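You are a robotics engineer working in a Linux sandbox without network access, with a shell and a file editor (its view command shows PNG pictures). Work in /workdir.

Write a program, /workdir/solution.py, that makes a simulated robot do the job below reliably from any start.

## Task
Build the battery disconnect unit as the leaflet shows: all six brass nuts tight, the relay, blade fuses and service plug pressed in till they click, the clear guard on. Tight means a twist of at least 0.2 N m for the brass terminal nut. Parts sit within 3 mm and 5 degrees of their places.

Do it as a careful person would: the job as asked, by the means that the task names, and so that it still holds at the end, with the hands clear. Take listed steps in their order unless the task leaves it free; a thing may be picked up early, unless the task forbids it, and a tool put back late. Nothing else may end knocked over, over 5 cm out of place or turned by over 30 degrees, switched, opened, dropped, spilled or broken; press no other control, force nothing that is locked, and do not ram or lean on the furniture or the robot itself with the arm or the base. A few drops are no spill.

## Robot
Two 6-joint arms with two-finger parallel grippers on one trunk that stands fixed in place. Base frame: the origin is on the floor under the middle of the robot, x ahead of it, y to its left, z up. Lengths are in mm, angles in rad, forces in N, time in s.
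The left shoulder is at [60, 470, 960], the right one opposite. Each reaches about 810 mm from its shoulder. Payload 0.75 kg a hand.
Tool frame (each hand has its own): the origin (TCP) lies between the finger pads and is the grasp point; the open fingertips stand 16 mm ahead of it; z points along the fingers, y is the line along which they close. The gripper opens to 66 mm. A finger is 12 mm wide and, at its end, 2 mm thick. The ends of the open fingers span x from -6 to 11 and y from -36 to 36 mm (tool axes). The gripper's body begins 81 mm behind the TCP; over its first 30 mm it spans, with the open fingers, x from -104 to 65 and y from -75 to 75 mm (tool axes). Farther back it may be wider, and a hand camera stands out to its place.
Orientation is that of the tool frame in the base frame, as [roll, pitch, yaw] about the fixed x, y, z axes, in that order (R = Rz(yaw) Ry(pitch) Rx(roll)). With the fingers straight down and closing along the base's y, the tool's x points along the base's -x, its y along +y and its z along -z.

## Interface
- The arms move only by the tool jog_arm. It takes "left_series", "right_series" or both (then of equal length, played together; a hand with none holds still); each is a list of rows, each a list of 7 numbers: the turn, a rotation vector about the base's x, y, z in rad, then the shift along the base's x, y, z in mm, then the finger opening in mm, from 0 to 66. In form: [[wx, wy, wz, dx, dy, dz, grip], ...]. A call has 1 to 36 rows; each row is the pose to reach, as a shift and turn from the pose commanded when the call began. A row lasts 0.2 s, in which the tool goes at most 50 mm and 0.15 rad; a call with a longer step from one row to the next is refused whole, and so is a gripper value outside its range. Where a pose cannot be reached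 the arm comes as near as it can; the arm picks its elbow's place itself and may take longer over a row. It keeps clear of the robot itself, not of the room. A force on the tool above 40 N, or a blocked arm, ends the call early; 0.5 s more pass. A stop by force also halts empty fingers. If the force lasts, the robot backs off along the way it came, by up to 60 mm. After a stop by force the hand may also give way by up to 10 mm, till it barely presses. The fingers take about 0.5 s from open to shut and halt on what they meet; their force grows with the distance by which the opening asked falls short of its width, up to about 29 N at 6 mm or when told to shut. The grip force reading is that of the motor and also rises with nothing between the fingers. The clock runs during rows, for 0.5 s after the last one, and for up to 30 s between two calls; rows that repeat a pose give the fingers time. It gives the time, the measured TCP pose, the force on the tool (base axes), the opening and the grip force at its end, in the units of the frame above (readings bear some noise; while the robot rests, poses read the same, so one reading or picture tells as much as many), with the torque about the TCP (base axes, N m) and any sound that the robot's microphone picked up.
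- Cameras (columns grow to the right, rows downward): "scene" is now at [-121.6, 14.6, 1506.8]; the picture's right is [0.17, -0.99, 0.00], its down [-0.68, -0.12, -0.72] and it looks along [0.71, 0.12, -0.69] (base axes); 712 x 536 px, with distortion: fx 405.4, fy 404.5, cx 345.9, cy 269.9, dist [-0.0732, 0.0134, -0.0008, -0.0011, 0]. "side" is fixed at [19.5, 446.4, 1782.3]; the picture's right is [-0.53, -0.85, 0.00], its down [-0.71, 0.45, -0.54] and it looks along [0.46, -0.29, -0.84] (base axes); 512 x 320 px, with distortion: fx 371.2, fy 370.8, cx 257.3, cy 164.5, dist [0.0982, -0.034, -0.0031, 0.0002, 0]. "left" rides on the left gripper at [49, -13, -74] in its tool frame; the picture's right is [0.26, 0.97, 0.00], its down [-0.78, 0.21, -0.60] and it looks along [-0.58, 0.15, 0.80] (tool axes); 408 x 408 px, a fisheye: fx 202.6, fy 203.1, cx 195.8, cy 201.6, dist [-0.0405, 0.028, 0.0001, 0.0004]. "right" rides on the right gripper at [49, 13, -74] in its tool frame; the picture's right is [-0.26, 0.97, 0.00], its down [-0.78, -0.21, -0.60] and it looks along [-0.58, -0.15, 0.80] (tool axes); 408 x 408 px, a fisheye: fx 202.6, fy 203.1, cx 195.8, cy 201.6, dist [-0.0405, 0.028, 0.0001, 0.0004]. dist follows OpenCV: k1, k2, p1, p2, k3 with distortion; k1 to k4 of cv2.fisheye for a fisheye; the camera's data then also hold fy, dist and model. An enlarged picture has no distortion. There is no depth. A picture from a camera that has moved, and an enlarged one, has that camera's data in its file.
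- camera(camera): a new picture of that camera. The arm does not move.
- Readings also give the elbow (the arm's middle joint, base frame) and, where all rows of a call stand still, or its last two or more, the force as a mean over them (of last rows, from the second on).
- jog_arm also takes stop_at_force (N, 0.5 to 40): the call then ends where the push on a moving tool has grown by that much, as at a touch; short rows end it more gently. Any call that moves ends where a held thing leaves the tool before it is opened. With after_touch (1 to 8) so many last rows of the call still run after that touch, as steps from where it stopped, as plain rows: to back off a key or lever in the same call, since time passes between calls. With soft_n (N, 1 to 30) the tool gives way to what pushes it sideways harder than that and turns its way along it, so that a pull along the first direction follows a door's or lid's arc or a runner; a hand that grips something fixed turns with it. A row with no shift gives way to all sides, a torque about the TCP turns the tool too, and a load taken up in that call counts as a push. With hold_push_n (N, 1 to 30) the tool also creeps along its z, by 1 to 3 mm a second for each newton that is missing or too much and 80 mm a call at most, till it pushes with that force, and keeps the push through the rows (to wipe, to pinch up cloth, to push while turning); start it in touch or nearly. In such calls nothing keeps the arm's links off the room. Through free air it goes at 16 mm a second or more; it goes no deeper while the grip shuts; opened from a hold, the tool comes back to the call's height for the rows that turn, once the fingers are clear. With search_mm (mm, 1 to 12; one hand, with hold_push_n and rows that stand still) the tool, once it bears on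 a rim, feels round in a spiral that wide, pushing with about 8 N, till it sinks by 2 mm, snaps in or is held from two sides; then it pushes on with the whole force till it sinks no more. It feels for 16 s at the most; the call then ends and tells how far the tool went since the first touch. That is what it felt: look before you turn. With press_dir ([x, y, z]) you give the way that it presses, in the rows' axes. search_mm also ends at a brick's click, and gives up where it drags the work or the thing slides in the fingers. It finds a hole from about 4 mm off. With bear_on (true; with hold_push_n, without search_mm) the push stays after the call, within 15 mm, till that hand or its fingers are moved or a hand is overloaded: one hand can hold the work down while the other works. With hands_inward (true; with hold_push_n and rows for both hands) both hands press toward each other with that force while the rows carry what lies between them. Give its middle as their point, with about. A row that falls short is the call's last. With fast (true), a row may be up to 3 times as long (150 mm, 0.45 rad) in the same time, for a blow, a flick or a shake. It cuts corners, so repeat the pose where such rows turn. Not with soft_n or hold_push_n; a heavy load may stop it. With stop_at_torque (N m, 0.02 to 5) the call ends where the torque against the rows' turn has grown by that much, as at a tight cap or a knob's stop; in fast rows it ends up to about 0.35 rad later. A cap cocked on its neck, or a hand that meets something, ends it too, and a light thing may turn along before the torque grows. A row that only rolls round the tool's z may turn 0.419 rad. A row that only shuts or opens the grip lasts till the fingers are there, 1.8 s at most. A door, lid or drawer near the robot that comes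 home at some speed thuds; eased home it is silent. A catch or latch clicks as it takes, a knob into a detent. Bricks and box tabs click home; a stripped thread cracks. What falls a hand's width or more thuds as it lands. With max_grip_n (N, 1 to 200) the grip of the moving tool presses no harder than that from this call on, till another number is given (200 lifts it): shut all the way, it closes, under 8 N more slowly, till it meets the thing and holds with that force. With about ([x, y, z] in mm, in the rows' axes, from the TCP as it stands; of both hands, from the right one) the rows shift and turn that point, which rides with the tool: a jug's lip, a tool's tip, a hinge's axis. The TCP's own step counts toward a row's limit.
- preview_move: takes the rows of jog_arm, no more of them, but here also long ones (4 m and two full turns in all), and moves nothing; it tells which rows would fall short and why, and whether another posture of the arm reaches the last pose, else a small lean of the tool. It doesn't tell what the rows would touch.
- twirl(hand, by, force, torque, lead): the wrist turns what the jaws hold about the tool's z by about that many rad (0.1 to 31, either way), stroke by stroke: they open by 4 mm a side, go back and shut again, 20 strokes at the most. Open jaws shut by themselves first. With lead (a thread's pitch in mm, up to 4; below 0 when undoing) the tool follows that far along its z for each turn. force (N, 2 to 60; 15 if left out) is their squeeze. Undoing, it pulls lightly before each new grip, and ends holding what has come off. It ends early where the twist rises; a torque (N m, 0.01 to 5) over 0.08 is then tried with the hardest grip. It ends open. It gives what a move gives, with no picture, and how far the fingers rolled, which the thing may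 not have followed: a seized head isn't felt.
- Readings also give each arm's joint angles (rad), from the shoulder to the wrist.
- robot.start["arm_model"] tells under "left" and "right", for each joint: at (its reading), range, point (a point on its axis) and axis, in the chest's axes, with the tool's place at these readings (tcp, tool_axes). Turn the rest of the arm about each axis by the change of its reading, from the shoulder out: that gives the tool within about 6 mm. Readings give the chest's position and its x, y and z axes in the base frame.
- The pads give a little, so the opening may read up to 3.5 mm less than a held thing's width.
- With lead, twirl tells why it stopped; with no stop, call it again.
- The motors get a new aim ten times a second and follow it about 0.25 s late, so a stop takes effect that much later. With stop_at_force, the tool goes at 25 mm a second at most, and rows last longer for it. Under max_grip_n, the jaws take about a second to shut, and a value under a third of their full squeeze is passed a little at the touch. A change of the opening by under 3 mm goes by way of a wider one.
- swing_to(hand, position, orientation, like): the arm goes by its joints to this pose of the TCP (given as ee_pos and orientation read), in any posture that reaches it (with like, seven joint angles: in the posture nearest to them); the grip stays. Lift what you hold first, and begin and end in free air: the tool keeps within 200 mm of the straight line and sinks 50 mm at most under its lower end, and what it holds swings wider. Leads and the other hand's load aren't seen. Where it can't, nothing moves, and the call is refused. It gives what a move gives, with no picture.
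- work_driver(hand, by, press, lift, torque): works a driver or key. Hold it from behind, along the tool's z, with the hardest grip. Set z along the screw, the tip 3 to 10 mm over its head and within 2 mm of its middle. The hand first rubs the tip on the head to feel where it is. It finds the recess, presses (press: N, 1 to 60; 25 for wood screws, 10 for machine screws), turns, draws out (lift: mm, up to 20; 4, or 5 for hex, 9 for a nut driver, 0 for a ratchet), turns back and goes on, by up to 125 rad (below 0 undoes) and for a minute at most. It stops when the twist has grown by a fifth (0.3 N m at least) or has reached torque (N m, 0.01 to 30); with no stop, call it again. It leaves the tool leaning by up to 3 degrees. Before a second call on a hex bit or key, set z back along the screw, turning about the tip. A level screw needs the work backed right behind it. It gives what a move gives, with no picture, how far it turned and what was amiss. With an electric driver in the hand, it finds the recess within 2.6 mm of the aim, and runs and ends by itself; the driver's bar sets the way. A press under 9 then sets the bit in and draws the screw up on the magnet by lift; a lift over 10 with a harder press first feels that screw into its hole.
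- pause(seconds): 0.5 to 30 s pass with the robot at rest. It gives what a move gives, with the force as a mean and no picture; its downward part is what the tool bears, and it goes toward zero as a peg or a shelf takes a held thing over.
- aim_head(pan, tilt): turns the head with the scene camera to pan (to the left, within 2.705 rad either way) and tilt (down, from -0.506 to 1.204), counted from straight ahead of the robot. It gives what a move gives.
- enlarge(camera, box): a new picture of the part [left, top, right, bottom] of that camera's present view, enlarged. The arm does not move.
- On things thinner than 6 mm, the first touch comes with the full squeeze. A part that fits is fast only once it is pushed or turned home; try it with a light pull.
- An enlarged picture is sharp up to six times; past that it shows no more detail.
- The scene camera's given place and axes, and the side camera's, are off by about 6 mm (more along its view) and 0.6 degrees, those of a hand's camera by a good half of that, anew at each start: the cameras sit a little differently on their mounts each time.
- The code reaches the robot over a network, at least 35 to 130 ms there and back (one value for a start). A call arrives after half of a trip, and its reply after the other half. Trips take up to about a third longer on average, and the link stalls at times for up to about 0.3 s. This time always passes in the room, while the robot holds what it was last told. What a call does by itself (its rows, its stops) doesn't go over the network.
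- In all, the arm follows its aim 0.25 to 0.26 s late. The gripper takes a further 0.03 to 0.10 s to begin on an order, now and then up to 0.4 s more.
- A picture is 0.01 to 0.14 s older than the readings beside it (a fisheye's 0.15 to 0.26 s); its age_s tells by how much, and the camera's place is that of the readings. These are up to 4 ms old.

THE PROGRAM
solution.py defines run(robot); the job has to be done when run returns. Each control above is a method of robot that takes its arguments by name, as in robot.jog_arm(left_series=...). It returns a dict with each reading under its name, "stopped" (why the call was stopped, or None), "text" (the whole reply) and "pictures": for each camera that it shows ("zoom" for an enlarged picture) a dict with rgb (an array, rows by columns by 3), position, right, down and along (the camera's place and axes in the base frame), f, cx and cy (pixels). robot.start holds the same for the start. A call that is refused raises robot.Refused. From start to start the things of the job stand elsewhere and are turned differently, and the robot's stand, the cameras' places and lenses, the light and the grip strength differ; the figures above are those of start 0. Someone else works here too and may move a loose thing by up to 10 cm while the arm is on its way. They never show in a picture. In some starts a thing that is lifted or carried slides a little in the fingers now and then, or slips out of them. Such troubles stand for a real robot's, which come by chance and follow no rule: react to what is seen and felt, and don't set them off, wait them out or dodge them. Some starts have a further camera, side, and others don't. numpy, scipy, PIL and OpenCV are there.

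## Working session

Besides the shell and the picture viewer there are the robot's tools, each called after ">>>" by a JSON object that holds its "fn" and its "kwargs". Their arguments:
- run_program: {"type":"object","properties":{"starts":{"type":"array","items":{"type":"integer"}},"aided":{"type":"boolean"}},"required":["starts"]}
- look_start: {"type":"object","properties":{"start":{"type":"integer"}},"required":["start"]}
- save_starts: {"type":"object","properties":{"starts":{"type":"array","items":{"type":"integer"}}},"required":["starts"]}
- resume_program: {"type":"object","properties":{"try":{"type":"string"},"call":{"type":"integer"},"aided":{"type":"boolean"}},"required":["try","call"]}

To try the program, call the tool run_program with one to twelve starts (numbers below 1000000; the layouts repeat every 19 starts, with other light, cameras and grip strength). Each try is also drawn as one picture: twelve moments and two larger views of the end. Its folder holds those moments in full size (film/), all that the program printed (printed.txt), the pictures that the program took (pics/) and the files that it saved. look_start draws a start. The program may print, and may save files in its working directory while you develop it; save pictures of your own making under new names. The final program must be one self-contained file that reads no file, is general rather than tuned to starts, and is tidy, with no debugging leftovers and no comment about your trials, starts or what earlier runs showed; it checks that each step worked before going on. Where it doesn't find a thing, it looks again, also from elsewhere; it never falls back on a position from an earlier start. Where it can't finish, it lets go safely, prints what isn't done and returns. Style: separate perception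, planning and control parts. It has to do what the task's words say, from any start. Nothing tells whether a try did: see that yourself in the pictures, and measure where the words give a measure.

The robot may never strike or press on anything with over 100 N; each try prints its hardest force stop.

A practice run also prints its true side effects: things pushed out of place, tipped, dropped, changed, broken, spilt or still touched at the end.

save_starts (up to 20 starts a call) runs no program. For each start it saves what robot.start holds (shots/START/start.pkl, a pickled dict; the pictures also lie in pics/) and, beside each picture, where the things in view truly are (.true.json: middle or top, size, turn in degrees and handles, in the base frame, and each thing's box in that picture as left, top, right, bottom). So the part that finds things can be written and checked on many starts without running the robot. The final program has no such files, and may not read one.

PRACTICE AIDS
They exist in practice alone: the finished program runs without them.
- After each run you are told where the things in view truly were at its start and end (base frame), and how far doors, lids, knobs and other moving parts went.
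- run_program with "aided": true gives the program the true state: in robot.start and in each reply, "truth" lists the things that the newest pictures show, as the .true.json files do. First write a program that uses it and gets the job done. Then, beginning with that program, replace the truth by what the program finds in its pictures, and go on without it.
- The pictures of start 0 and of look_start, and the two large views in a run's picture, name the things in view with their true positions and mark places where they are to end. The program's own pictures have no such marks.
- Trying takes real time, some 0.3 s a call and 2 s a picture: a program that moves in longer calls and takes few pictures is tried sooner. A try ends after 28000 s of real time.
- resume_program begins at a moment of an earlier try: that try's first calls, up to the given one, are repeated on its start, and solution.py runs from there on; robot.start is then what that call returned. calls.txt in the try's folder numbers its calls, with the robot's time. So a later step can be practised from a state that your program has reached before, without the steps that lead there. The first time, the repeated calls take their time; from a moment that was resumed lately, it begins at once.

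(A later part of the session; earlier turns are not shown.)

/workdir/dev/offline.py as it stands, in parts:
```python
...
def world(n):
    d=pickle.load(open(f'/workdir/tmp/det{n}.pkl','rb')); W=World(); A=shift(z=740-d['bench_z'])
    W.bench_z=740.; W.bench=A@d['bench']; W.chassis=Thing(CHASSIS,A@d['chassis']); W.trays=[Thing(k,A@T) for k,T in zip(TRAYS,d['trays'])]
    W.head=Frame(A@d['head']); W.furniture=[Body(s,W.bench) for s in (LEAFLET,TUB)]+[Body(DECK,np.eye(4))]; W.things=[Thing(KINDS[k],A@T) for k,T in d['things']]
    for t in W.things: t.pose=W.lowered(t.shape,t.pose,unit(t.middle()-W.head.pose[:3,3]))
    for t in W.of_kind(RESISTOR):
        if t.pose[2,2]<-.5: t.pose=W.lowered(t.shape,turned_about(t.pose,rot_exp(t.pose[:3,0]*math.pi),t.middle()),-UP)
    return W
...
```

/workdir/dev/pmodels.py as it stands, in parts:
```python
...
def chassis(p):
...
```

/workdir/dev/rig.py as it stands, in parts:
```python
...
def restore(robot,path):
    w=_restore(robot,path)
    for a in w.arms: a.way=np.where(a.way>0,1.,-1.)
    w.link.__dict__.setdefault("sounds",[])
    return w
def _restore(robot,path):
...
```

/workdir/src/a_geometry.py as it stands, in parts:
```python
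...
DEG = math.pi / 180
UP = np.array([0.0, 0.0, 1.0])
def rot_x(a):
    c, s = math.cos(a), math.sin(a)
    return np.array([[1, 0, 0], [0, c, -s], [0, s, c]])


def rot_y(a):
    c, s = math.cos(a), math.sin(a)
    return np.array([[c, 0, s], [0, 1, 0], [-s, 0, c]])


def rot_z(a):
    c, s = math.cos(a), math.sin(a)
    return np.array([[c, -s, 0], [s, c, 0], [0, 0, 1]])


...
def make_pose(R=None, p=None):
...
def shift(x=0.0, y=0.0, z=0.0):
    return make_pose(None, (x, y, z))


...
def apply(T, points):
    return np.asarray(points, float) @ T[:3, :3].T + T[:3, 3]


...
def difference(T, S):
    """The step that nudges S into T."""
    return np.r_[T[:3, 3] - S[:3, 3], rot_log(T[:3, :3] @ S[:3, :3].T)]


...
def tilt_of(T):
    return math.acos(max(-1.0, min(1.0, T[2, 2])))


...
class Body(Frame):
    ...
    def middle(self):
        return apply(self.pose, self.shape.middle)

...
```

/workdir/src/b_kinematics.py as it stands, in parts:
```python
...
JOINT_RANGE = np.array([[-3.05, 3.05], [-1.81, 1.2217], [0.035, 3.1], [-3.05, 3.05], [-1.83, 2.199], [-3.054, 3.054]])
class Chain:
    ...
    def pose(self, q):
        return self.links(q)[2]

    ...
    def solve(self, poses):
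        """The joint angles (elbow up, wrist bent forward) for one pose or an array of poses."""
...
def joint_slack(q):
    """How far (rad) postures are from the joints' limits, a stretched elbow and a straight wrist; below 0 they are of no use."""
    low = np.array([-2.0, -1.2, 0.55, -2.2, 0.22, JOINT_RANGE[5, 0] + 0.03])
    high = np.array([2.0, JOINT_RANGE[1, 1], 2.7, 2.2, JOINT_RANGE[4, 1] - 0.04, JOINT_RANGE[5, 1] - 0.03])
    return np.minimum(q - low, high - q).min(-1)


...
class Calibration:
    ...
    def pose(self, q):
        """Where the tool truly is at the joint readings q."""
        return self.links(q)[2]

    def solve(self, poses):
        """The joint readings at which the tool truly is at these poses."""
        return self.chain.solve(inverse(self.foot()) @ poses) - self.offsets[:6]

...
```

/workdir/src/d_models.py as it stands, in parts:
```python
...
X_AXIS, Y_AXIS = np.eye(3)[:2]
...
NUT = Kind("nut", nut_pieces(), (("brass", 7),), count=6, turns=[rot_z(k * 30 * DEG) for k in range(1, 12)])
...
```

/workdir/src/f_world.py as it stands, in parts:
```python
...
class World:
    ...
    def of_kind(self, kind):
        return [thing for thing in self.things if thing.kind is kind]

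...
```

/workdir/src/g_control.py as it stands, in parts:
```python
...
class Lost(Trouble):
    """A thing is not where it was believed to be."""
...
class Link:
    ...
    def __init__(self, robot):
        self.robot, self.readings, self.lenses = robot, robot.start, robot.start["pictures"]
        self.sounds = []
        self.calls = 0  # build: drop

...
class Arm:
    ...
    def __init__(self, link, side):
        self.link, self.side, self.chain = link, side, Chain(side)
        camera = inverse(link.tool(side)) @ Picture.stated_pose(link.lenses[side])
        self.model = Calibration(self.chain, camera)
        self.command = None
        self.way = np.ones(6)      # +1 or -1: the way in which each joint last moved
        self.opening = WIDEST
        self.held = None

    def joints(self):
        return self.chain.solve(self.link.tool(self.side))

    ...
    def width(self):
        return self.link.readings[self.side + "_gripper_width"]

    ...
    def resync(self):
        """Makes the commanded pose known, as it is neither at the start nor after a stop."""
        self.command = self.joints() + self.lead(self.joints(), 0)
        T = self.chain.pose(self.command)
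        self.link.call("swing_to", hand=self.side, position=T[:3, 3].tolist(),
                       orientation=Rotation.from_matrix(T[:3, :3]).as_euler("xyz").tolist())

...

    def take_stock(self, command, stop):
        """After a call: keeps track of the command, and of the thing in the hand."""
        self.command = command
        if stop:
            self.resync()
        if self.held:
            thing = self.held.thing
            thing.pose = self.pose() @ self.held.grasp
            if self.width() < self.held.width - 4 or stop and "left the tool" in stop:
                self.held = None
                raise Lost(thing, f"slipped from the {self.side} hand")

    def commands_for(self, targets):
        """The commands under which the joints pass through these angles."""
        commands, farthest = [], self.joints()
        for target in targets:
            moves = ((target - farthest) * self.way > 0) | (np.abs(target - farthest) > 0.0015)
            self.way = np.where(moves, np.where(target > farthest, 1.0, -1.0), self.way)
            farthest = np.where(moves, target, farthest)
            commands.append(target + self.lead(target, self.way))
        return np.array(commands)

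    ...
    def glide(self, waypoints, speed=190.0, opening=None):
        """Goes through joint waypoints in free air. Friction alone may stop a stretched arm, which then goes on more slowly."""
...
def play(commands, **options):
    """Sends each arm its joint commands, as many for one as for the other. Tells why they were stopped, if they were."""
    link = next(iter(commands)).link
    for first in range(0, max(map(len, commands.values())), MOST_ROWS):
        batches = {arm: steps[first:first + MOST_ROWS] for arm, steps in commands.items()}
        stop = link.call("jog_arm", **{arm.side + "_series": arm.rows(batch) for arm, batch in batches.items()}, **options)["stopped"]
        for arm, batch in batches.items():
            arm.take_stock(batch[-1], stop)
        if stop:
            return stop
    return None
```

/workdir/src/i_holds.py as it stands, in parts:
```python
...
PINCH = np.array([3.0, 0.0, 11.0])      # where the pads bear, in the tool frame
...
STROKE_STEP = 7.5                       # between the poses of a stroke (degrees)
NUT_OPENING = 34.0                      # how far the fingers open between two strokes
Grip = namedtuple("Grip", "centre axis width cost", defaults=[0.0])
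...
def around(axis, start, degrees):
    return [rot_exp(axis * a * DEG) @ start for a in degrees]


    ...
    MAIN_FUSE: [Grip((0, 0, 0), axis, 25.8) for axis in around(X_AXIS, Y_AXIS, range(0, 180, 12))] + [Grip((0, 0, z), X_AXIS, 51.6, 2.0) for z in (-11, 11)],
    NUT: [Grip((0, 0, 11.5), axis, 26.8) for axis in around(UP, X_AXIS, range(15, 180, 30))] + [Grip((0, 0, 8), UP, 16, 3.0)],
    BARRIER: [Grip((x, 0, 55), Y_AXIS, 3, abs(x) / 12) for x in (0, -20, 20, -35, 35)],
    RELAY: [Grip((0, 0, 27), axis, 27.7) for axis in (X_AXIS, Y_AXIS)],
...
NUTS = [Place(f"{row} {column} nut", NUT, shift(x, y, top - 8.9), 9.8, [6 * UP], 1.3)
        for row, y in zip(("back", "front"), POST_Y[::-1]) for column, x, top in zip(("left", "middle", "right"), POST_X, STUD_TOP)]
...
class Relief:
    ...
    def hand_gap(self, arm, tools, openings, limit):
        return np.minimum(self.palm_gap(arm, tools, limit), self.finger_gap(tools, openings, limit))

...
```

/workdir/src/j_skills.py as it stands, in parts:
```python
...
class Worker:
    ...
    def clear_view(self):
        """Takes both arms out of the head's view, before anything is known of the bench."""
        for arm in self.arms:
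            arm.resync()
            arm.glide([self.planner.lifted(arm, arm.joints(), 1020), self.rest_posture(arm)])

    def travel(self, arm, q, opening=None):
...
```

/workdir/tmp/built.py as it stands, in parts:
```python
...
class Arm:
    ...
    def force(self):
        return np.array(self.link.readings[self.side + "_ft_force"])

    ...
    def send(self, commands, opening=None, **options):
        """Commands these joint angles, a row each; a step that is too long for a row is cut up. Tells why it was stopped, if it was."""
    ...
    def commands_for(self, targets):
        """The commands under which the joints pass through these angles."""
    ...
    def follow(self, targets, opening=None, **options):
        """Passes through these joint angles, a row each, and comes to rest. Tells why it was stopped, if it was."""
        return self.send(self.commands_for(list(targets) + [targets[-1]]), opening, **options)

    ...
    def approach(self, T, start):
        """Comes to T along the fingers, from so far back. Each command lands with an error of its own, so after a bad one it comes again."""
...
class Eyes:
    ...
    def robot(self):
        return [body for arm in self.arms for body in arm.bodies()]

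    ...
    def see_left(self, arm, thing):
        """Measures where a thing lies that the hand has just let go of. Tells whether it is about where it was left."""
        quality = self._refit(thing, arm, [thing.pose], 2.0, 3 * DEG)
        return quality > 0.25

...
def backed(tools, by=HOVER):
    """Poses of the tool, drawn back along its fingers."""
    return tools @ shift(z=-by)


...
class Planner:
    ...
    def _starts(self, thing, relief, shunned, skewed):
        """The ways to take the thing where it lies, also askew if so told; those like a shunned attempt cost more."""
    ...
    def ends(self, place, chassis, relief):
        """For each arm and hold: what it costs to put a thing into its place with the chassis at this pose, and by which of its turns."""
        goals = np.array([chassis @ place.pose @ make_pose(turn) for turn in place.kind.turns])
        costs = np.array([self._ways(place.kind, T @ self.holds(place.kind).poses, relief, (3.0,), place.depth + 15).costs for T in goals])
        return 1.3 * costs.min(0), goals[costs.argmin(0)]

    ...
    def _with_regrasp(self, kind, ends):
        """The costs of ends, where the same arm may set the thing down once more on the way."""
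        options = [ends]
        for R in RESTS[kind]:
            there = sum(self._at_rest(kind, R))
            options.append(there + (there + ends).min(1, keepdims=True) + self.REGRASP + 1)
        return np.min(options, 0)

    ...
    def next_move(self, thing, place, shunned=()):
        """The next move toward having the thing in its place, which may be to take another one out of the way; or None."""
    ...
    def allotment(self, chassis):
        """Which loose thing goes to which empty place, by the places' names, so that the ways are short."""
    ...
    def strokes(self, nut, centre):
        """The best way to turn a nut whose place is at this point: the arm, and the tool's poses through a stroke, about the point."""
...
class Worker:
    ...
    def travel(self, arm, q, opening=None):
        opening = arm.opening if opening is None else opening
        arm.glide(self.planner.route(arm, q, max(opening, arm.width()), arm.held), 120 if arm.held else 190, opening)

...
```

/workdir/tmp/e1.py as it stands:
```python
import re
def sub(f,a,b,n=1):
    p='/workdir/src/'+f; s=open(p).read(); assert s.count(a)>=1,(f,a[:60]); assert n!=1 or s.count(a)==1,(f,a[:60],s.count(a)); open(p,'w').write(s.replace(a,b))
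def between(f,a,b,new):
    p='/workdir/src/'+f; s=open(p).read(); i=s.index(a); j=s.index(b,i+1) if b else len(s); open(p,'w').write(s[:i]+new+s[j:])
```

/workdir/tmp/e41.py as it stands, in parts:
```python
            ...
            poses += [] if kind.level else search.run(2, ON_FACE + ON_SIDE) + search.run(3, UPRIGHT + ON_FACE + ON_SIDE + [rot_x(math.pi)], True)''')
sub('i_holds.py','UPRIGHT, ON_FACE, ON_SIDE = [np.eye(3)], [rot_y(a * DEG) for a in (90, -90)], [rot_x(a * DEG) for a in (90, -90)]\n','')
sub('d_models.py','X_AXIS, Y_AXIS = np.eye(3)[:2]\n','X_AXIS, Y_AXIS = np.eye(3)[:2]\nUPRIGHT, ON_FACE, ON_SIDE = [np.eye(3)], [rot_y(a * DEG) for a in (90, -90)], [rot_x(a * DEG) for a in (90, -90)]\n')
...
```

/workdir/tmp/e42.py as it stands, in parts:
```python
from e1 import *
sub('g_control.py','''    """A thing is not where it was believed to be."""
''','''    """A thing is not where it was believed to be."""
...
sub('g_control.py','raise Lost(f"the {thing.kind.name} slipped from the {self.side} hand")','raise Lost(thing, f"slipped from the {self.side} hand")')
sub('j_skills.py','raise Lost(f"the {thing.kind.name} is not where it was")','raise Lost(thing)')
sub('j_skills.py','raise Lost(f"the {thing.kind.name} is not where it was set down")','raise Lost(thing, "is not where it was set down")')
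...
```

```bash
cd /workdir; cat src/f_world.py; cat > tmp/a.py <<'EOF'
from rig import *
for ck in ('036_start12/ck_1078*','036_start17/ck_1072*'):
    w=restore(None,ck); P=w.planner; place=NUTS[5]
    t=P.allotment(w.world.chassis.pose)[place.name]; print(t.pose[:3,3],t.pose[2,2])
    relief=P.relief([t]); ends,goals=P.ends(place,w.world.chassis.pose,relief); print('ends',ends.min(1),np.isfinite(ends).sum(1),'regrasp',P._with_regrasp(NUT,ends).min(1),'starts',P._starts(t,relief,(),False).costs.min(1))
    print([ (o.kind.name[:5],o.middle().round()[:2].tolist()) for o in w.world.things if not o.place])
    c=restore(None,ck.split('/')[0]+'/ck_*_cal.pkl'); print([(o.middle().round().tolist(),round(o.pose[2,2])) for o in c.world.of_kind(NUT)])
    c=restore(None,ck.split('/')[0]+'/ck_*_chassis.pkl'); print([(o.middle().round().tolist(),round(o.pose[2,2])) for o in c.world.of_kind(NUT)])
EOF
./py tmp/a.py
```

```text
from e_search import *  # build: drop

# ----------------------------------------------------------------------------
# Perception: what stands where on the bench
# ----------------------------------------------------------------------------
# The bench's frame lies midway between the two mats: x to the right, y to the back.

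USUAL_BENCH_Z = 740.0
TRAY_X = (-305.0, 305.0)
BENCH_X, BENCH_Y = (-610.0, 600.0), (-214.0, 350.0)
LEAFLET = Shape([box((-212, 212), (y, y + 9), (1.73 * (y - 168), 1.73 * (y - 159)), "white", edges=False) for y in range(168, 330, 8)])
TUB = Shape([box((595, 900), (60, 400), (0, 130), "white", edges=False)])
DECK = Shape([box((0, 208), (-780, 780), (0, 892), "clear", edges=False)])      # the robot's own, in the base frame, with the berth that the arms give it


def stitched(tiles, wide):
    """One picture out of enlarged parts of the picture wide, each brought to its brightness."""
    f = float(np.median([t["f"] for t in tiles]))
    corners = np.array([(np.array([(0, 0), t["rgb"].shape[1::-1]]) - (t["cx"], t["cy"])) * f / t["f"] for t in tiles])
    low, size = corners[:, 0].min(0), (corners[:, 1].max(0) - corners[:, 0].min(0)).astype(int)
    rgb, whole = np.zeros((size[1], size[0], 3), np.uint16), Picture(wide)
    for tile in tiles:
        part = Picture(tile)
        grid = np.stack(np.meshgrid(*(np.linspace(10, n - 10, 30) for n in part.size)), -1)
        there = whole.project(part.pose[:3, 3] + 1000 * part.rays(grid)).reshape(grid.shape)
        gain = np.median((whole.sample(there) + 1) / (part.sample(grid, 4) + 1), (0, 1))
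        scale = f / tile["f"]
        warp = np.c_[np.eye(2) * scale, -low - 0.5 - part.centre * scale]
        cv2.warpAffine(np.maximum(part.rgb * gain, 1).astype(np.uint16), warp, tuple(size), dst=rgb,
                       flags=cv2.INTER_CUBIC, borderMode=cv2.BORDER_TRANSPARENT)
    return dict(tiles[0], rgb=rgb, f=f, fy=f * tiles[0].get("fy", tiles[0]["f"]) / tiles[0]["f"], cx=-low[0], cy=-low[1])


class World:
    """The bench and the things on it."""

    def __init__(self):
        self.bench_z = USUAL_BENCH_Z
        self.head = self.bench = self.chassis = None
        self.trays, self.furniture, self.things, self.ghosts = [], [], [], []

    def bodies(self, without=()):
        return [b for b in [self.chassis, *self.trays, *self.things] if b is not None and b not in without]

    def move_chassis(self, pose):
        for thing in self.things:
            if thing.place:
                thing.pose = pose @ inverse(self.chassis.pose) @ thing.pose
        self.chassis.pose = pose

    def of_kind(self, kind):
        return [thing for thing in self.things if thing.kind is kind]

    def ground(self, points):
        """The height of the bench, a mat or the chassis' plate under each point."""
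        z = np.full(points.shape[:-1], self.bench_z)
        for body, height in [(tray, MAT) for tray in self.trays] + [(self.chassis, FLOOR)] * (self.chassis is not None):
            local = apply(inverse(body.pose), points)[..., :2]
            z[(np.abs(local) < body.shape.bounds[1, :2]).all(-1)] = self.bench_z + height
        return z

    def over_chassis(self, thing, margin=0.0):
        return (np.abs(apply(inverse(self.chassis.pose), thing.middle())[:2]) < CHASSIS.shape.bounds[1, :2] + margin).all()

    def on_bench(self, points, margin=0.0):
        x, y = np.moveaxis(apply(inverse(self.bench), points)[..., :2], -1, 0)
        return (x > BENCH_X[0] + margin) & (x < BENCH_X[1] - margin) & (y > BENCH_Y[0] + margin) & (y < BENCH_Y[1] - margin)

    def lowered(self, shape, T, ray):
        """The pose slid along ray till the shape rests on the ground."""
        points = apply(T, shape.points)
        return shift(*ray * (points[:, 2] - self.ground(points)).min() / max(-ray[2], 0.2)) @ T

    def lay_out(self, picture):
        """Finds the chassis and the mats in the head's picture, and corrects the camera's pose so that they lie level."""
        self.head, colouring = picture.frame, Colouring(picture, self.bench_z)
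        x, y, _ = np.moveaxis(colouring.level(self.bench_z, 4), -1, 0)
        logs = colouring.logs[::4, ::4][(x > 380) & (x < 650) & (np.abs(y) < 560) & colouring.valid[::4, ::4]]
        light = logs.mean(1)
        colouring.balance(np.median(logs[(light > np.percentile(light, 78)) & (light < np.percentile(light, 92))], 0))
        self.bench = self._find_mats(colouring)
        self.trays = [Thing(kind, self.bench @ shift(x)) for kind, x in zip(TRAYS, TRAY_X)]
        found = self.candidates(colouring, CHASSIS)
        if not found:
            return None
        self.chassis = found[0][1].expect((3, 3, 25), (1.0 * DEG, 1.0 * DEG, 2 * DEG))
        Fit([(picture, self.chassis)], [self.chassis], [self.chassis], 1500).run((4, 2, 1), search=True)
        seen = self.chassis.pose
        level = make_pose(rot_z(yaw_of(seen)), seen[:3, 3])
        picture.frame.pose = level @ inverse(seen) @ picture.frame.pose
        self.chassis.pose, self.bench_z = level, level[2, 3]
        self.bench = self._find_mats(colouring)
        for tray, x in zip(self.trays, TRAY_X):
            tray.pose = self.bench @ shift(x)
            Fit([(picture, tray)], [tray.expect((5, 5, 0.5), (1e-3, 1e-3, 1.5 * DEG))], self.bodies(), 800).run((6, 3, 2), search=True)
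        bodies = [body.expect((2, 2, 0.02), (1e-5, 1e-5, DEG), make_pose(rot_z(yaw_of(body.pose)), [*body.pose[:2, 3], self.bench_z]))
                  for body in self.bodies()]
        Fit([(picture, body) for body in bodies], [picture.frame.expect(2, 0.2 * DEG)] + bodies, bodies, 2000).run((2, 1))
        left, right = (tray.pose[:3, 3] for tray in self.trays)
        self.bench = make_pose(rot_z(math.atan2(*(right - left)[1::-1])), (left + right) / 2)
        self.furniture = [Body(LEAFLET, self.bench), Body(TUB, self.bench), Body(DECK, np.eye(4))]
        return self.chassis

    def _find_mats(self, colouring):
        """The bench's frame: where two dark rectangles lie in light surroundings."""
        cell, best = 4.0, (-np.inf, None)
        u, v = np.meshgrid(np.arange(-470, 471, cell), np.arange(-190, 191, cell))
        beyond = np.maximum(np.abs(np.abs(u) - TRAY_X[1]) - 140, np.abs(v) - 165)
        kernel = (((beyond < 0) & (beyond > -20)) * 1.0 - ((beyond > 0) & (beyond < 20))).astype(np.float32)
        dark = np.clip(-colouring.light / 0.4, 0, 1) * 2 - 1
        dark = (dark * colouring.valid * (colouring.saturation < 0.12)).astype(np.float32)
        x, y = np.meshgrid(np.arange(-720, 721, cell), np.arange(-400, 401, cell))
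        for yaw in np.arange(-110, -69, 2) * DEG:
            T = make_pose(rot_z(yaw), (530, 0, self.bench_z))
            cells = colouring.picture.project(apply(T, np.stack([x, y, np.full_like(x, MAT)], -1))) / colouring.stride
            match = cv2.matchTemplate(cv2.remap(dark, cells.astype(np.float32), None, cv2.INTER_LINEAR), kernel, cv2.TM_CCORR)
            row, column = np.unravel_index(match.argmax(), match.shape)
            if match.max() > best[0]:
                best = match.max(), T @ shift(x[row, column] - u[0, 0], y[row, column] - v[0, 0])
        return best[1]

    def coloured(self, picture, others):
        """The picture's colouring, balanced where the bench or a mat should show, with what others account for set aside."""
        colouring = Colouring(picture, self.bench_z)
        some = np.s_[::5, ::5]
        ground, logs = colouring.level(self.bench_z, 5).reshape(-1, 3), colouring.logs[some].reshape(-1, 3)
        eye = picture.pose[:3, 3]
        _, material, index = cast_rays(self.bodies() + self.furniture + others, eye, unit(ground - eye))
        mat = material == MATERIAL["mat"]
        plain = (mat | (index < 0) & self.on_bench(ground, 10)) & colouring.valid[some].ravel()
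        logs = (logs + 0.5 * mat[:, None])[plain] if plain.sum() > 20 else logs
        colouring.balance(np.median(logs, 0) + np.percentile(logs.mean(1), 60) - np.median(logs.mean(1)))
        for body in others:
            colouring.claim(body)
        return colouring

    def candidates(self, colouring, kind, others=(), near=None):
        """Likely things of a kind in the picture, as (merit, thing), the best first. near: (point, distance) to which the search keeps."""
        lifted = colouring.level(near[0][2] if near else self.bench_z + MAT + kind.plain.middle[2], 4)
        x, y = np.moveaxis(apply(inverse(self.bench), lifted)[..., :2], -1, 0)
        allowed = self.on_bench(lifted, -15) & ((np.abs(x) > 214) | (y < 165))
        if near:
            allowed &= np.linalg.norm(lifted - near[0], axis=-1) < near[1] + kind.plain.radius / 2
        allowed = cv2.resize(allowed.astype(np.uint8), colouring.valid.shape[::-1], interpolation=cv2.INTER_NEAREST) > 0
        found = []
        for seed in colouring.seeds(kind, allowed, 3 if near else 2 * kind.count + 8):
            for floor_z in self.floors(colouring.picture, kind, seed)[:None if near else 1]:
                search = Search(colouring, kind, seed, floor_z)
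                poses = search.run(1 + kind.level, UPRIGHT)
                poses += [] if kind.level else search.run(2, ON_FACE + ON_SIDE) + search.run(3, UPRIGHT + ON_FACE + ON_SIDE + [rot_x(math.pi)], True)
                guesses = [T for T, mean in poses if mean > 0.15 or kind is CHASSIS]
                if guesses:
                    found.append(self.best_of(kind, guesses, [colouring.picture], list(others), search))
        return sorted(found, key=lambda f: -f[0])

    def floors(self, picture, kind, pixel):
        """The heights at which a thing seen at a pixel may rest: on the ground, or on what stands on the chassis."""
        if kind is CHASSIS:
            return [self.bench_z]
        under = lambda z: self.ground(picture.on_level(pixel, z + 15))[0]
        return [under(self.bench_z)] + [z for z in self.bench_z + np.arange(FLOOR + 15, 80, 15) if under(z) > self.bench_z + MAT]

    def search_at(self, colouring, kind, pixel):
        return Search(colouring, kind, pixel, self.floors(colouring.picture, kind, pixel)[0])

    def best_of(self, kind, guesses, pictures, others, search=None):
        """Fits each guess, the best one's look-alikes, and the nearest poses of rest. Gives the merit of the best, and it as a thing."""
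        judge = functools.partial(self._judge, kind, pictures, others, search)
        tried = [judge(T) for T in guesses]
        _, merit, best = max(tried, key=lambda t: t[0])
        if (merit > 0.08 or self._by_hand(pictures, best.pose)) and not kind.level:
            tried += [judge(T) for T in kind.look_alikes(best.pose)]
            for _, _, thing in sorted(tried, key=lambda t: -t[0])[:2]:
                R = thing.pose[:3, :3]
                axis = R[:, np.abs(R[2]).argmax()]
                if abs(axis[2]) > math.cos(28 * DEG):
                    tried.append(judge(turned_about(thing.pose, rotation_between(axis * np.sign(axis[2]), UP), thing.middle()), True))
        return max(tried, key=lambda t: t[0])[1:]

    @staticmethod
    def _by_hand(pictures, T):
        return norm(pictures[-1].pose[:3, 3] - T[:3, 3]) < 450

    def _judge(self, kind, pictures, others, search, start, resting=False):
        """Fits a guess to the pictures' edges. Gives its rank among other guesses, its merit, and the thing."""
        thing, fit, by_hand = Thing(kind, start), None, self._by_hand(pictures, start)
        grounded = kind is not CHASSIS and (resting or not by_hand)
        tilt, yaw = (2 * DEG, 3 * DEG) if kind.level else (1.5 * DEG if resting else 10 * DEG, 10 * DEG)
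        for searching, steps in ((True, (1.8, 0.9) if kind.level or by_hand else (0.9,)), (False, (0.6, 0.25) if by_hand else (0.9, 0.3))):
            ray = unit(thing.middle() - (pictures[-1] if grounded else self.head).pose[:3, 3])
            if grounded:
                thing.pose = self.lowered(kind.shape, thing.pose, ray)
            thing.expect((4, 4, 0.5 if grounded and by_hand else 4), (tilt, tilt, yaw), make_pose(start[:3, :3], thing.pose[:3, 3]) if resting else None)
            thing.weight[:3, :3] -= np.outer(ray, ray) * (1 / 4 ** 2 - 1 / 10 ** 2) * (not grounded)
            fit = Fit([(picture, thing) for picture in pictures], [thing], others + [thing], 250).run(steps, searching, thing.middle())
        if grounded and not by_hand:
            thing.pose = self.lowered(kind.shape, thing.pose, ray)
        quality = np.mean([share for share, count in (fit.quality(picture=picture) for picture in pictures) if count > 10] or [0])
        mean, area = search.mean_evidence(thing.pose) if search else (0.6, 1)
        merit = quality * min(1, quality / 0.35) ** 2 * max(mean, 0) * self._plausible(thing)
        odds = (1.15 if resting else 1) * (1 if self._stays(thing, others) else 0.6)
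        if by_hand:
            odds *= fit.quality(picture=pictures[-1])[1] ** 0.7     # the more edges it accounts for, the better
        elif thing.pose[2, 2] < -0.6 and kind is not MAIN_FUSE:
            odds *= 0.55
        thing.debug = quality, mean, fit  # build: drop
        return quality * merit * area ** 0.5 * odds, merit, thing

    def _stays(self, thing, others):
        """Whether a thing would stay as it lies: on a broad side, or against something."""
        up = np.abs(thing.pose[2, :3])
        if up[0] < 0.2 if thing.kind is MAIN_FUSE else (up[0] if thing.kind in BLADE_FUSES else up.max()) > 0.975:
            return True
        points = apply(thing.pose, thing.shape.skin(4.0))
        points = points[points[:, 2] > self.ground(points) + 4]
        return any(body.shape.gap(apply(inverse(body.pose), points), 3).min(initial=3) < 2.5 for body in others)

    def _plausible(self, thing):
        """Near 1 round the kit; less toward the back of the bench, and for a thing that would stick in the leaflet."""
        x, y, _ = apply(inverse(self.bench), thing.corners()).T
        sunk = max(0, (y - LEAFLET.bounds[0, 1] - 8)[np.abs(x) < 205].max(initial=0)) * (thing.kind is not GUARD)
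        return math.exp(-0.5 * (max(0, y.mean() - 230) / 70) ** 2 - 0.5 * (sunk / 8) ** 2)

    def shows(self, picture, thing, others):
        """Whether the picture shows a thing where it is believed to be."""
        seen = Thing(thing.kind, thing.pose).expect(1.5, 2 * DEG)
        quality = Fit([(picture, seen)], [seen], others + [seen], 250).run((1.2, 0.6, 0.3), at=seen.middle()).quality()[0]
        print("   shows", thing.kind.name, "%.2f" % quality) if quality < 0.45 else None  # build: drop
        return quality > 0.25

    def evidence(self, colouring, thing):
        pixel = colouring.picture.project(apply(thing.pose, thing.kind.plain.middle))
        return self.search_at(colouring, thing.kind, pixel).mean_evidence(thing.pose)[0]

    def forget(self, thing):
        """Drops a thing that is not where it was believed to be. Its like at that spot is trusted less from now on."""
        self.things.remove(thing)
        self.ghosts.append(thing)

    def find(self, picture, kinds, others=(), near=None):
        """Seeks the things of these kinds that are missing, and adds those that it finds."""
        known = self.bodies() + list(others)
        colouring, found = self.coloured(picture, known), []
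        for least in (0.3, 0.2, 0.12):
            for kind in (kind for kind in kinds if len(self.of_kind(kind)) < kind.count):
                for merit, thing in self.candidates(colouring, kind, known, near):
                    merit *= 0.55 ** sum(ghost.kind is kind and norm(ghost.middle() - thing.middle()) < 10 for ghost in self.ghosts)
                    found += [(merit, max(0.1, self.evidence(colouring, thing)), thing)] if merit > 0.12 else []
            for merit, evidence, thing in sorted(found, key=lambda c: -c[0] * c[2].shape.radius ** 0.5):
                if len(self.of_kind(thing.kind)) < thing.kind.count and merit * self.evidence(colouring, thing) / evidence > least:
                    self.things.append(thing)
                    known.append(thing)
                    colouring.claim(thing)
                    thing.round = least  # build: drop
[386.32 293.56 762.68] -0.9996780082753205
ends [0.4  0.17] [156 180] regrasp [0.4  0.17] starts [0.48  inf]
[('guard', [599.0, 459.0]), ('barri', [468.0, 377.0]), ('resis', [528.0, 291.0]), ('relay', [300.0, -288.0]), ('servi', [716.0, -362.0]), ('yello', [472.0, -416.0]), ('blue ', [325.0, -467.0]), ('green', [416.0, -176.0]), ('nut', [386.0, 294.0])]
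[([357.0, 442.0, 754.0], 1), ([409.0, 356.0, 754.0], 1), ([333.0, 496.0, 754.0], 1), ([351.0, 178.0, 746.0], 1), ([293.0, 370.0, 746.0], 1), ([448.0, 527.0, 747.0], 1)]
[([357.0, 442.0, 754.0], 1), ([409.0, 356.0, 754.0], 1), ([333.0, 496.0, 754.0], 1), ([293.0, 370.0, 746.0], 1), ([448.0, 527.0, 747.0], 1), ([386.0, 294.0, 755.0], -1)]
[387.51 234.09 769.23] -0.9998354341466636
ends [5.01 0.17] [ 48 180] regrasp [5.01 0.17] starts [inf inf]
[('guard', [680.0, 384.0]), ('barri', [556.0, 290.0]), ('resis', [565.0, -555.0]), ('servi', [414.0, -509.0]), ('yello', [580.0, -418.0]), ('relay', [421.0, -380.0]), ('green', [521.0, -255.0]), ('blue ', [410.0, -436.0]), ('nut', [387.0, 234.0])]
[([446.0, 331.0, 770.0], 1), ([465.0, 494.0, 762.0], 1), ([508.0, 315.0, 770.0], 1), ([413.0, 26.0, 762.0], 1), ([380.0, 270.0, 762.0], 1), ([396.0, 193.0, 762.0], 1)]
[([446.0, 331.0, 770.0], 1), ([465.0, 494.0, 762.0], 1), ([508.0, 315.0, 770.0], 1), ([506.0, -515.0, 763.0], 1), ([380.0, 270.0, 762.0], 1), ([387.0, 234.0, 761.0], -1)]
```

```bash
cd /workdir; cat > tmp/ed.py <<'EOF'
from e1 import *
sub('g_control.py','''        self.sounds = []
''','''        self.arms, self.sounds = [], []
''')
sub('g_control.py','''        self.held = None

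    def joints(self):''','''        self.held = None
        link.arms.append(self)

    def joints(self):''')
between('g_control.py','    def take_stock(self, command, stop):','    def commands_for','''    def mind_held(self, stop):
        """After a call: keeps track of the thing in the hand."""
        thing = self.held.thing
        thing.pose = self.pose() @ self.held.grasp
        if self.width() < self.held.width - 4 or stop and f"({self.side} hand): the held thing left" in stop:
            self.held = None
            raise Lost(thing, f"slipped from the {self.side} hand")

''')
sub('g_control.py','''        for arm, batch in batches.items():
            arm.take_stock(batch[-1], stop)
''','''        for arm, batch in batches.items():
            arm.command = batch[-1]
        for arm in link.arms if stop else ():
            arm.resync()
        for arm in (arm for arm in batches if arm.held):
            arm.mind_held(stop)
''')
sub('g_control.py','as it is neither at the start nor after a stop.','as it is neither at the start nor after a stop of either arm.')
sub('i_holds.py','''range(15, 180, 30))] + [Grip((0, 0, 8), UP, 16, 3.0)],''','''range(15, 180, 30))] + [Grip((0, 0, 8), UP, 16, 3.0)]
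    + [Grip((0, 0, 7.5), axis, 26.8, 3.0) for axis in around(UP, X_AXIS, (15, 75, 135))],''')
sub('j_skills.py','''        for arm in self.arms:
            arm.resync()
            arm.glide([self''','''        for arm in self.arms:
            arm.resync()
        for arm in self.arms:
            arm.glide([self''')
EOF
cd tmp && python3 ed.py; cd ..; python3 - <<'EOF'
s=open('/workdir/dev/rig.py').read()
s=s.replace('''    w.link.__dict__.setdefault("sounds",[])
''','''    w.link.__dict__.setdefault("sounds",[]); w.link.arms=w.arms
''')
open('/workdir/dev/rig.py','w').write(s)
EOF
cat > tmp/a.py <<'EOF'
from rig import *
for ck in ('036_start12/ck_1078*','036_start17/ck_1072*'):
    w=restore(None,ck); P=w.planner; place=NUTS[5]
    t=P.allotment(w.world.chassis.pose)[place.name]
    for k in range(4):
        m=P.next_move(t,place); print(P.cost,m and (m.final,m.arm.side,180-tilt_of(t.pose@m.pick)/DEG,180-tilt_of(m.goal@m.hold)/DEG,m.goal[:3,3],m.goal[2,2],apply(m.hold,PINCH)))
        if not m or m.final: break
        m.thing.pose=m.goal
w=restore(None,'036_start10/ck_0611*'); P=w.planner; nut=[t for t in w.world.things if t.place and t.kind is NUT][0]; centre=(w.world.chassis.pose@nut.place.pose)[:3,3]
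relief=P.relief([nut]); yaws=np.array([make_pose(rot_z(a * DEG)) for a in np.arange(0, -360, -STROKE_STEP)])
print(centre,JOINT_RANGE.T)
for arm,tilt in itertools.product(w.arms,np.array([31,-31,38,-38,45,-45,52,-52,59,-59])*DEG):
    R = rot_y(tilt) @ rot_x(math.pi); poses = yaws @ make_pose(R, (0, 0, 12) - R @ PINCH)
    q, high = (arm.model.solve(shift(*centre + z * UP) @ poses) for z in (0, 12))
    sl=np.minimum(joint_slack(q), joint_slack(high)); g=relief.hand_gap(arm, shift(*centre) @ poses, NUT_OPENING, 3.0)
    print(arm.side[0],'%3.0f'%(tilt/DEG),''.join('.' if h<0.7 else 's' if h<0.8 else 'j' if s<0.03 else 'c' if gg<0.4 else '#' for h,s,gg in zip(high[:,2],sl,g)))
EOF
./py tmp/a.py; sed -n 1,60p src/b_kinematics.py | grep -n "=" | head -14
```

```text
18.035802861977444 (False, 'left', 1.4540242153888983, 1.478779324770585e-06, array([386.73, 292.72, 761.82]), np.float64(-0.9999999999999997), array([ 0. ,  0. , 11.5]))
14.020911205356082 (False, 'left', 52.500000000000014, 39.97538869561521, array([388.94, 320.45, 759.67]), np.float64(6.123233995736766e-17), array([0. , 0. , 7.5]))
4.152392165905419 (True, 'left', 39.97538869561524, 52.49963770481047, array([387.8 , -21.05, 801.15]), np.float64(0.9999999999794196), array([ 0. ,  0. , 11.5]))
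17.52952896532664 (False, 'left', 37.50457440156512, 53.983487373937535, array([477.83, 252.12, 775.44]), np.float64(6.123233995736766e-17), array([0. , 0. , 7.5]))
6.539038524100058 (True, 'left', 39.97538869561524, 52.49990693114425, array([ 474.61, -113.56,  816.85]), np.float64(0.9999999999954629), array([ 0. ,  0. , 11.5]))
[559.1   24.9  804.01] [[-3.05 -1.81  0.04 -3.05 -1.83 -3.05]
 [ 3.05  1.22  3.1   3.05  2.2   3.05]]
l  31 ...........................ss##ss...............
l -31 ...s##jccs......................................
l  38 .........................s####ccccs.............
l -38 .s####jcccc.....................................
l  45 ........................s#####cccccc............
l -45 scccccjccccc....................................
l  52 ........................#ccccjjjccccs...........
l -52 cccccjjjccccs...................................
l  59 .......................scccccjjjccccc...........
l -59 cccccjjjccccc..................................s
r  31 ................................................
r -31 .........................................sss....
r  38 ...............sccccc#s.........................
r -38 ......................................scccjcc#s.
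r  45 .............sccccccc##s........................
r -45 .....................................sccccjccccc
r  52 .............ccccjjjccccs.......................
r -52 s....................................ccccjjjcccc
r  59 ............sccccjjjccccc.......................
r -59 c...................................sccccjjjcccc
7:SIDES = ("left", "right")
8:UPPER_ARM, ELBOW_OFFSET, FOREARM, WRIST_TO_TOOL = 300.0, 59.55, 300.0, 199.75
9:JOINT_RANGE = np.array([[-3.05, 3.05], [-1.81, 1.2217], [0.035, 3.1], [-3.05, 3.05], [-1.83, 2.199], [-3.054, 3.054]])
16:        self.sign = 1 if side == "right" else -1
17:        self.shoulder = np.array([60.0, -470.0 * self.sign, 960.0])
21:        upper = rot_z(self.sign * q[0]) @ rot_y(q[1])
22:        fore = upper @ rot_y(q[2]) @ rot_z(self.sign * q[3])
23:        tool = fore @ rot_y(q[4]) @ rot_z(self.sign * q[5])
24:        wrist = self.shoulder + upper @ (ELBOW_OFFSET, 0, UPPER_ARM) + FOREARM * fore[:, 2]
31:        upper, fore, tool = self.links(q)
32:        elbow, wrist = apply(upper, (ELBOW_OFFSET, 0, UPPER_ARM)), fore[:3, 3]
33:        axes = np.array([self.sign * UP, upper[:3, 1], upper[:3, 1], self.sign * fore[:3, 2], fore[:3, 1], self.sign * tool[:3, 2]])
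34:        pivots = np.array([self.shoulder, self.shoulder, elbow, wrist, wrist, wrist])
39:        R = poses[..., :3, :3]
```

```bash
cd /workdir; cat > solution.py <<'EOF'
import sys; sys.path.insert(0,'/workdir/dev')
from rig import *
def run(robot):
    w=restore(robot,'036_start10/ck_0611*.pkl')
    w.link.readings=robot.start
    for a in w.arms: a.resync()
    nut=[t for t in w.world.things if t.place and t.kind is NUT][0]
    end = (w.world.chassis.pose @ nut.place.pose)[:3, 3]
    nut.pose=make_pose(nut.pose[:3,:3],end)
    arm,poses=w.planner.strokes(nut,end)
    w.travel(arm, arm.model.solve(backed(shift(*end) @ poses[0], 32)), NUT_OPENING)
    w.eyes.see_left(arm,nut); c=nut.pose[:3,3].copy(); poses=shift(*c)@poses; Q=arm.model.solve(poses)
    def pr(tag,stop=None):
        r=w.link.readings; d=difference(arm.pose(),poses[0])
        print(tag.ljust(6),'yaw %.1f'%(d[5]/DEG),apply(arm.pose(),PINCH)-c,arm.width(),arm.force(),np.array(r['left_ft_torque']),(stop or '')[:60])
    arm.approach(poses[0],25); pr('at')
    for grip in (34,0):
        arm.grip(grip); pr('grip')
        for q in Q[1:]: arm.send(arm.commands_for([q])); pr('row')
        arm.grip(34); arm.follow(Q[::-1]); pr('back')
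    for name,k,tw in (('plain',1,0.24),('slow',3,0.24),('slow',6,0.24),('plain',1,0.15),('slow',3,0.15),('plain',1,0.08)):
        arm.grip(0); P=np.array([np.interp(np.linspace(0,len(Q)-1,k*(len(Q)-1)+1),np.arange(len(Q)),col) for col in Q.T]).T
        stop=arm.send(arm.commands_for(list(P[1:])+[P[-1]]),stop_at_torque=tw); pr(name+str(k),stop)
        arm.grip(34); arm.follow([Q[len(Q)//2],Q[0]])
    print(' '*2500)
EOF
```

```text
(no output)
```

>>> {"fn": "resume_program", "kwargs": {"try": "036_start10", "call": 1098}}

```text
start 10: the program ran to its end; ended at 1964 s after 49 calls; force stops 37, the hardest at 40 N; side effects: none; picture: runs/039_start10/film.png
truly, at the start (base frame, mm): disconnect unit chassis middle [550.0, 98.0, 778.0], turned 176.0 degrees; contactor middle [729.0, -299.0, 765.0], turned 78.0 degrees; contactor middle [659.0, -339.0, 773.0], turned -87.0 degrees; main fuse middle [603.0, -49.0, 753.0], turned -160.0 degrees; current sensor middle [578.0, -298.0, 768.0], turned -90.0 degrees; barrier plate middle [519.0, 380.0, 780.0], turned -90.0 degrees; precharge resistor middle [458.0, -61.0, 749.0], turned -11.0 degrees; clear touch guard middle [626.0, 380.0, 795.0], turned -90.0 degrees; brass terminal nut middle [374.0, 297.0, 756.0], turned -169.0 degrees; brass terminal nut middle [363.0, 433.0, 749.0], turned -146.0 degrees; brass terminal nut middle [539.0, 542.0, 748.0], turned -14.0 degrees; brass terminal nut middle [483.0, 407.0, 756.0], turned -21.0 degrees; brass terminal nut middle [473.0, 306.0, 756.0], turned -79.0 degrees; brass terminal nut middle [370.0, -38.0, 748.0], turned 169.0 degrees; precharge relay middle [488.0, -388.0, 758.0], turned 118.0 degrees; yellow blade fuse middle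 [434.0, -141.0, 766.0], turned -134.0 degrees
truly, at the end (base frame, mm): disconnect unit chassis middle [471.0, 94.0, 778.0], turned 173.0 degrees; contactor middle [415.0, 29.0, 781.0], turned 173.0 degrees; contactor middle [425.0, 100.0, 781.0], turned 173.0 degrees; main fuse middle [509.0, 18.0, 805.0], turned -7.0 degrees; current sensor middle [519.0, 88.0, 808.0], turned -7.0 degrees; barrier plate middle [519.0, 380.0, 780.0], turned -90.0 degrees; precharge resistor middle [520.0, 614.0, 749.0], turned 45.0 degrees; clear touch guard middle [626.0, 380.0, 795.0], turned -90.0 degrees; brass terminal nut middle [374.0, 297.0, 756.0], turned -169.0 degrees; brass terminal nut middle [363.0, 433.0, 749.0], turned -146.0 degrees; brass terminal nut middle [539.0, 542.0, 748.0], turned -14.0 degrees; brass terminal nut middle [483.0, 407.0, 756.0], turned -21.0 degrees; brass terminal nut middle [557.0, 11.0, 814.0], turned -64.0 degrees; brass terminal nut middle [370.0, -38.0, 748.0], turned 169.0 degrees; precharge relay middle [459.0, 574.0, 758.0], turned -1.0 degrees; yellow blade fuse middle [434.0, -141.0, 766.0], turned -134.0 degrees
```

```bash
cd /workdir; cat runs/039_start10/printed.txt | cut -c1-170
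```

```text
RESTORE differs 13.831485820402689
   left q 0.60 [ 2.86  1.16 -0.27  0.36 -0.19  2.09]
at     yaw 0.1 [-0.75  0.44 12.01] 34.6 [-17.2  20.7   5.2] [0.33 0.04 0.27] 
grip   yaw 0.1 [-0.55  0.34 12.11] 34.6 [-17.1  19.9   5.3] [0.27 0.05 0.25] 
row    yaw -7.3 [-0.95  0.42  9.29] 34.6 [ 18.  -23.5  -8.9] [0.23 0.14 0.24] 
row    yaw -14.8 [-0.27  1.    8.94] 34.6 [ 15.9 -20.9  -9.5] [0.28 0.07 0.17] 
row    yaw -22.1 [-0.42  0.37  8.39] 34.6 [ 16.7 -21.2  -8.9] [0.34 0.09 0.15] 
row    yaw -29.9 [-0.98  0.1   8.75] 34.6 [ 18.6 -20.5  -8.4] [0.37 0.21 0.09] 
back   yaw 0.1 [-0.44  0.   12.74] 34.6 [-17.5  23.3   4.8] [-0.23 -0.13 -0.27] 
grip   yaw 0.2 [-0.43 -0.28 12.53] 25.3 [-15.6  22.6   5.2] [-0.42  0.01 -0.27] 
row    yaw -6.8 [-0.31 -0.2  12.63] 26.0 [ 18.7 -24.9  -7.8] [0.44 0.05 0.55] 
row    yaw -14.5 [ 0.08 -0.76 12.27] 26.0 [ 16.1 -20.9  -7.5] [0.34 0.03 0.31] 
row    yaw -22.4 [-0.78 -0.45 12.17] 25.7 [ 16.5 -21.   -7. ] [0.33 0.09 0.18] 
row    yaw -30.2 [-0.83 -0.71 12.24] 24.5 [ 15.5 -18.4  -6. ] [ 0.38  0.18 -0.02] 
back   yaw 0.1 [ 0.26  0.01 11.94] 34.7 [-16.4  22.9   4.7] [-0.35  0.02 -0.21] 
plain1 yaw -30.4 [ 0.21 -1.45 11.54] 24.4 [ 19.2 -20.7  -7.3] [0.56 0.16 0.07] 
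slow3  yaw -7.8 [-0.63 -0.26 12.31] 25.8 [-2.3  4.2 -3.6] [ 0.08 -0.11  0.04] stopped in row 4 (left hand): the torque grew by the amount 
slow6  yaw -2.8 [-0.25 -0.19 12.5 ] 25.8 [-7.   9.5 -2.5] [-0.12 -0.29 -0.18] stopped in row 4 (left hand): the torque grew by the amount 
plain1 yaw -30.4 [-0.51 -0.78 11.24] 24.6 [ 19.  -21.1  -7.1] [0.5  0.21 0.04] 
slow3  yaw -0.8 [-0.79 -0.2  12.62] 25.5 [-6.1  9.7 -2.3] [-0.03 -0.26 -0.11] stopped in row 3 (left hand): the torque grew by the amount 
plain1 yaw -30.3 [-0.31 -0.79 12.04] 24.7 [ 19.1 -20.9  -8.1] [ 0.5   0.17 -0.01] 
                                                                                                                                                                          
```

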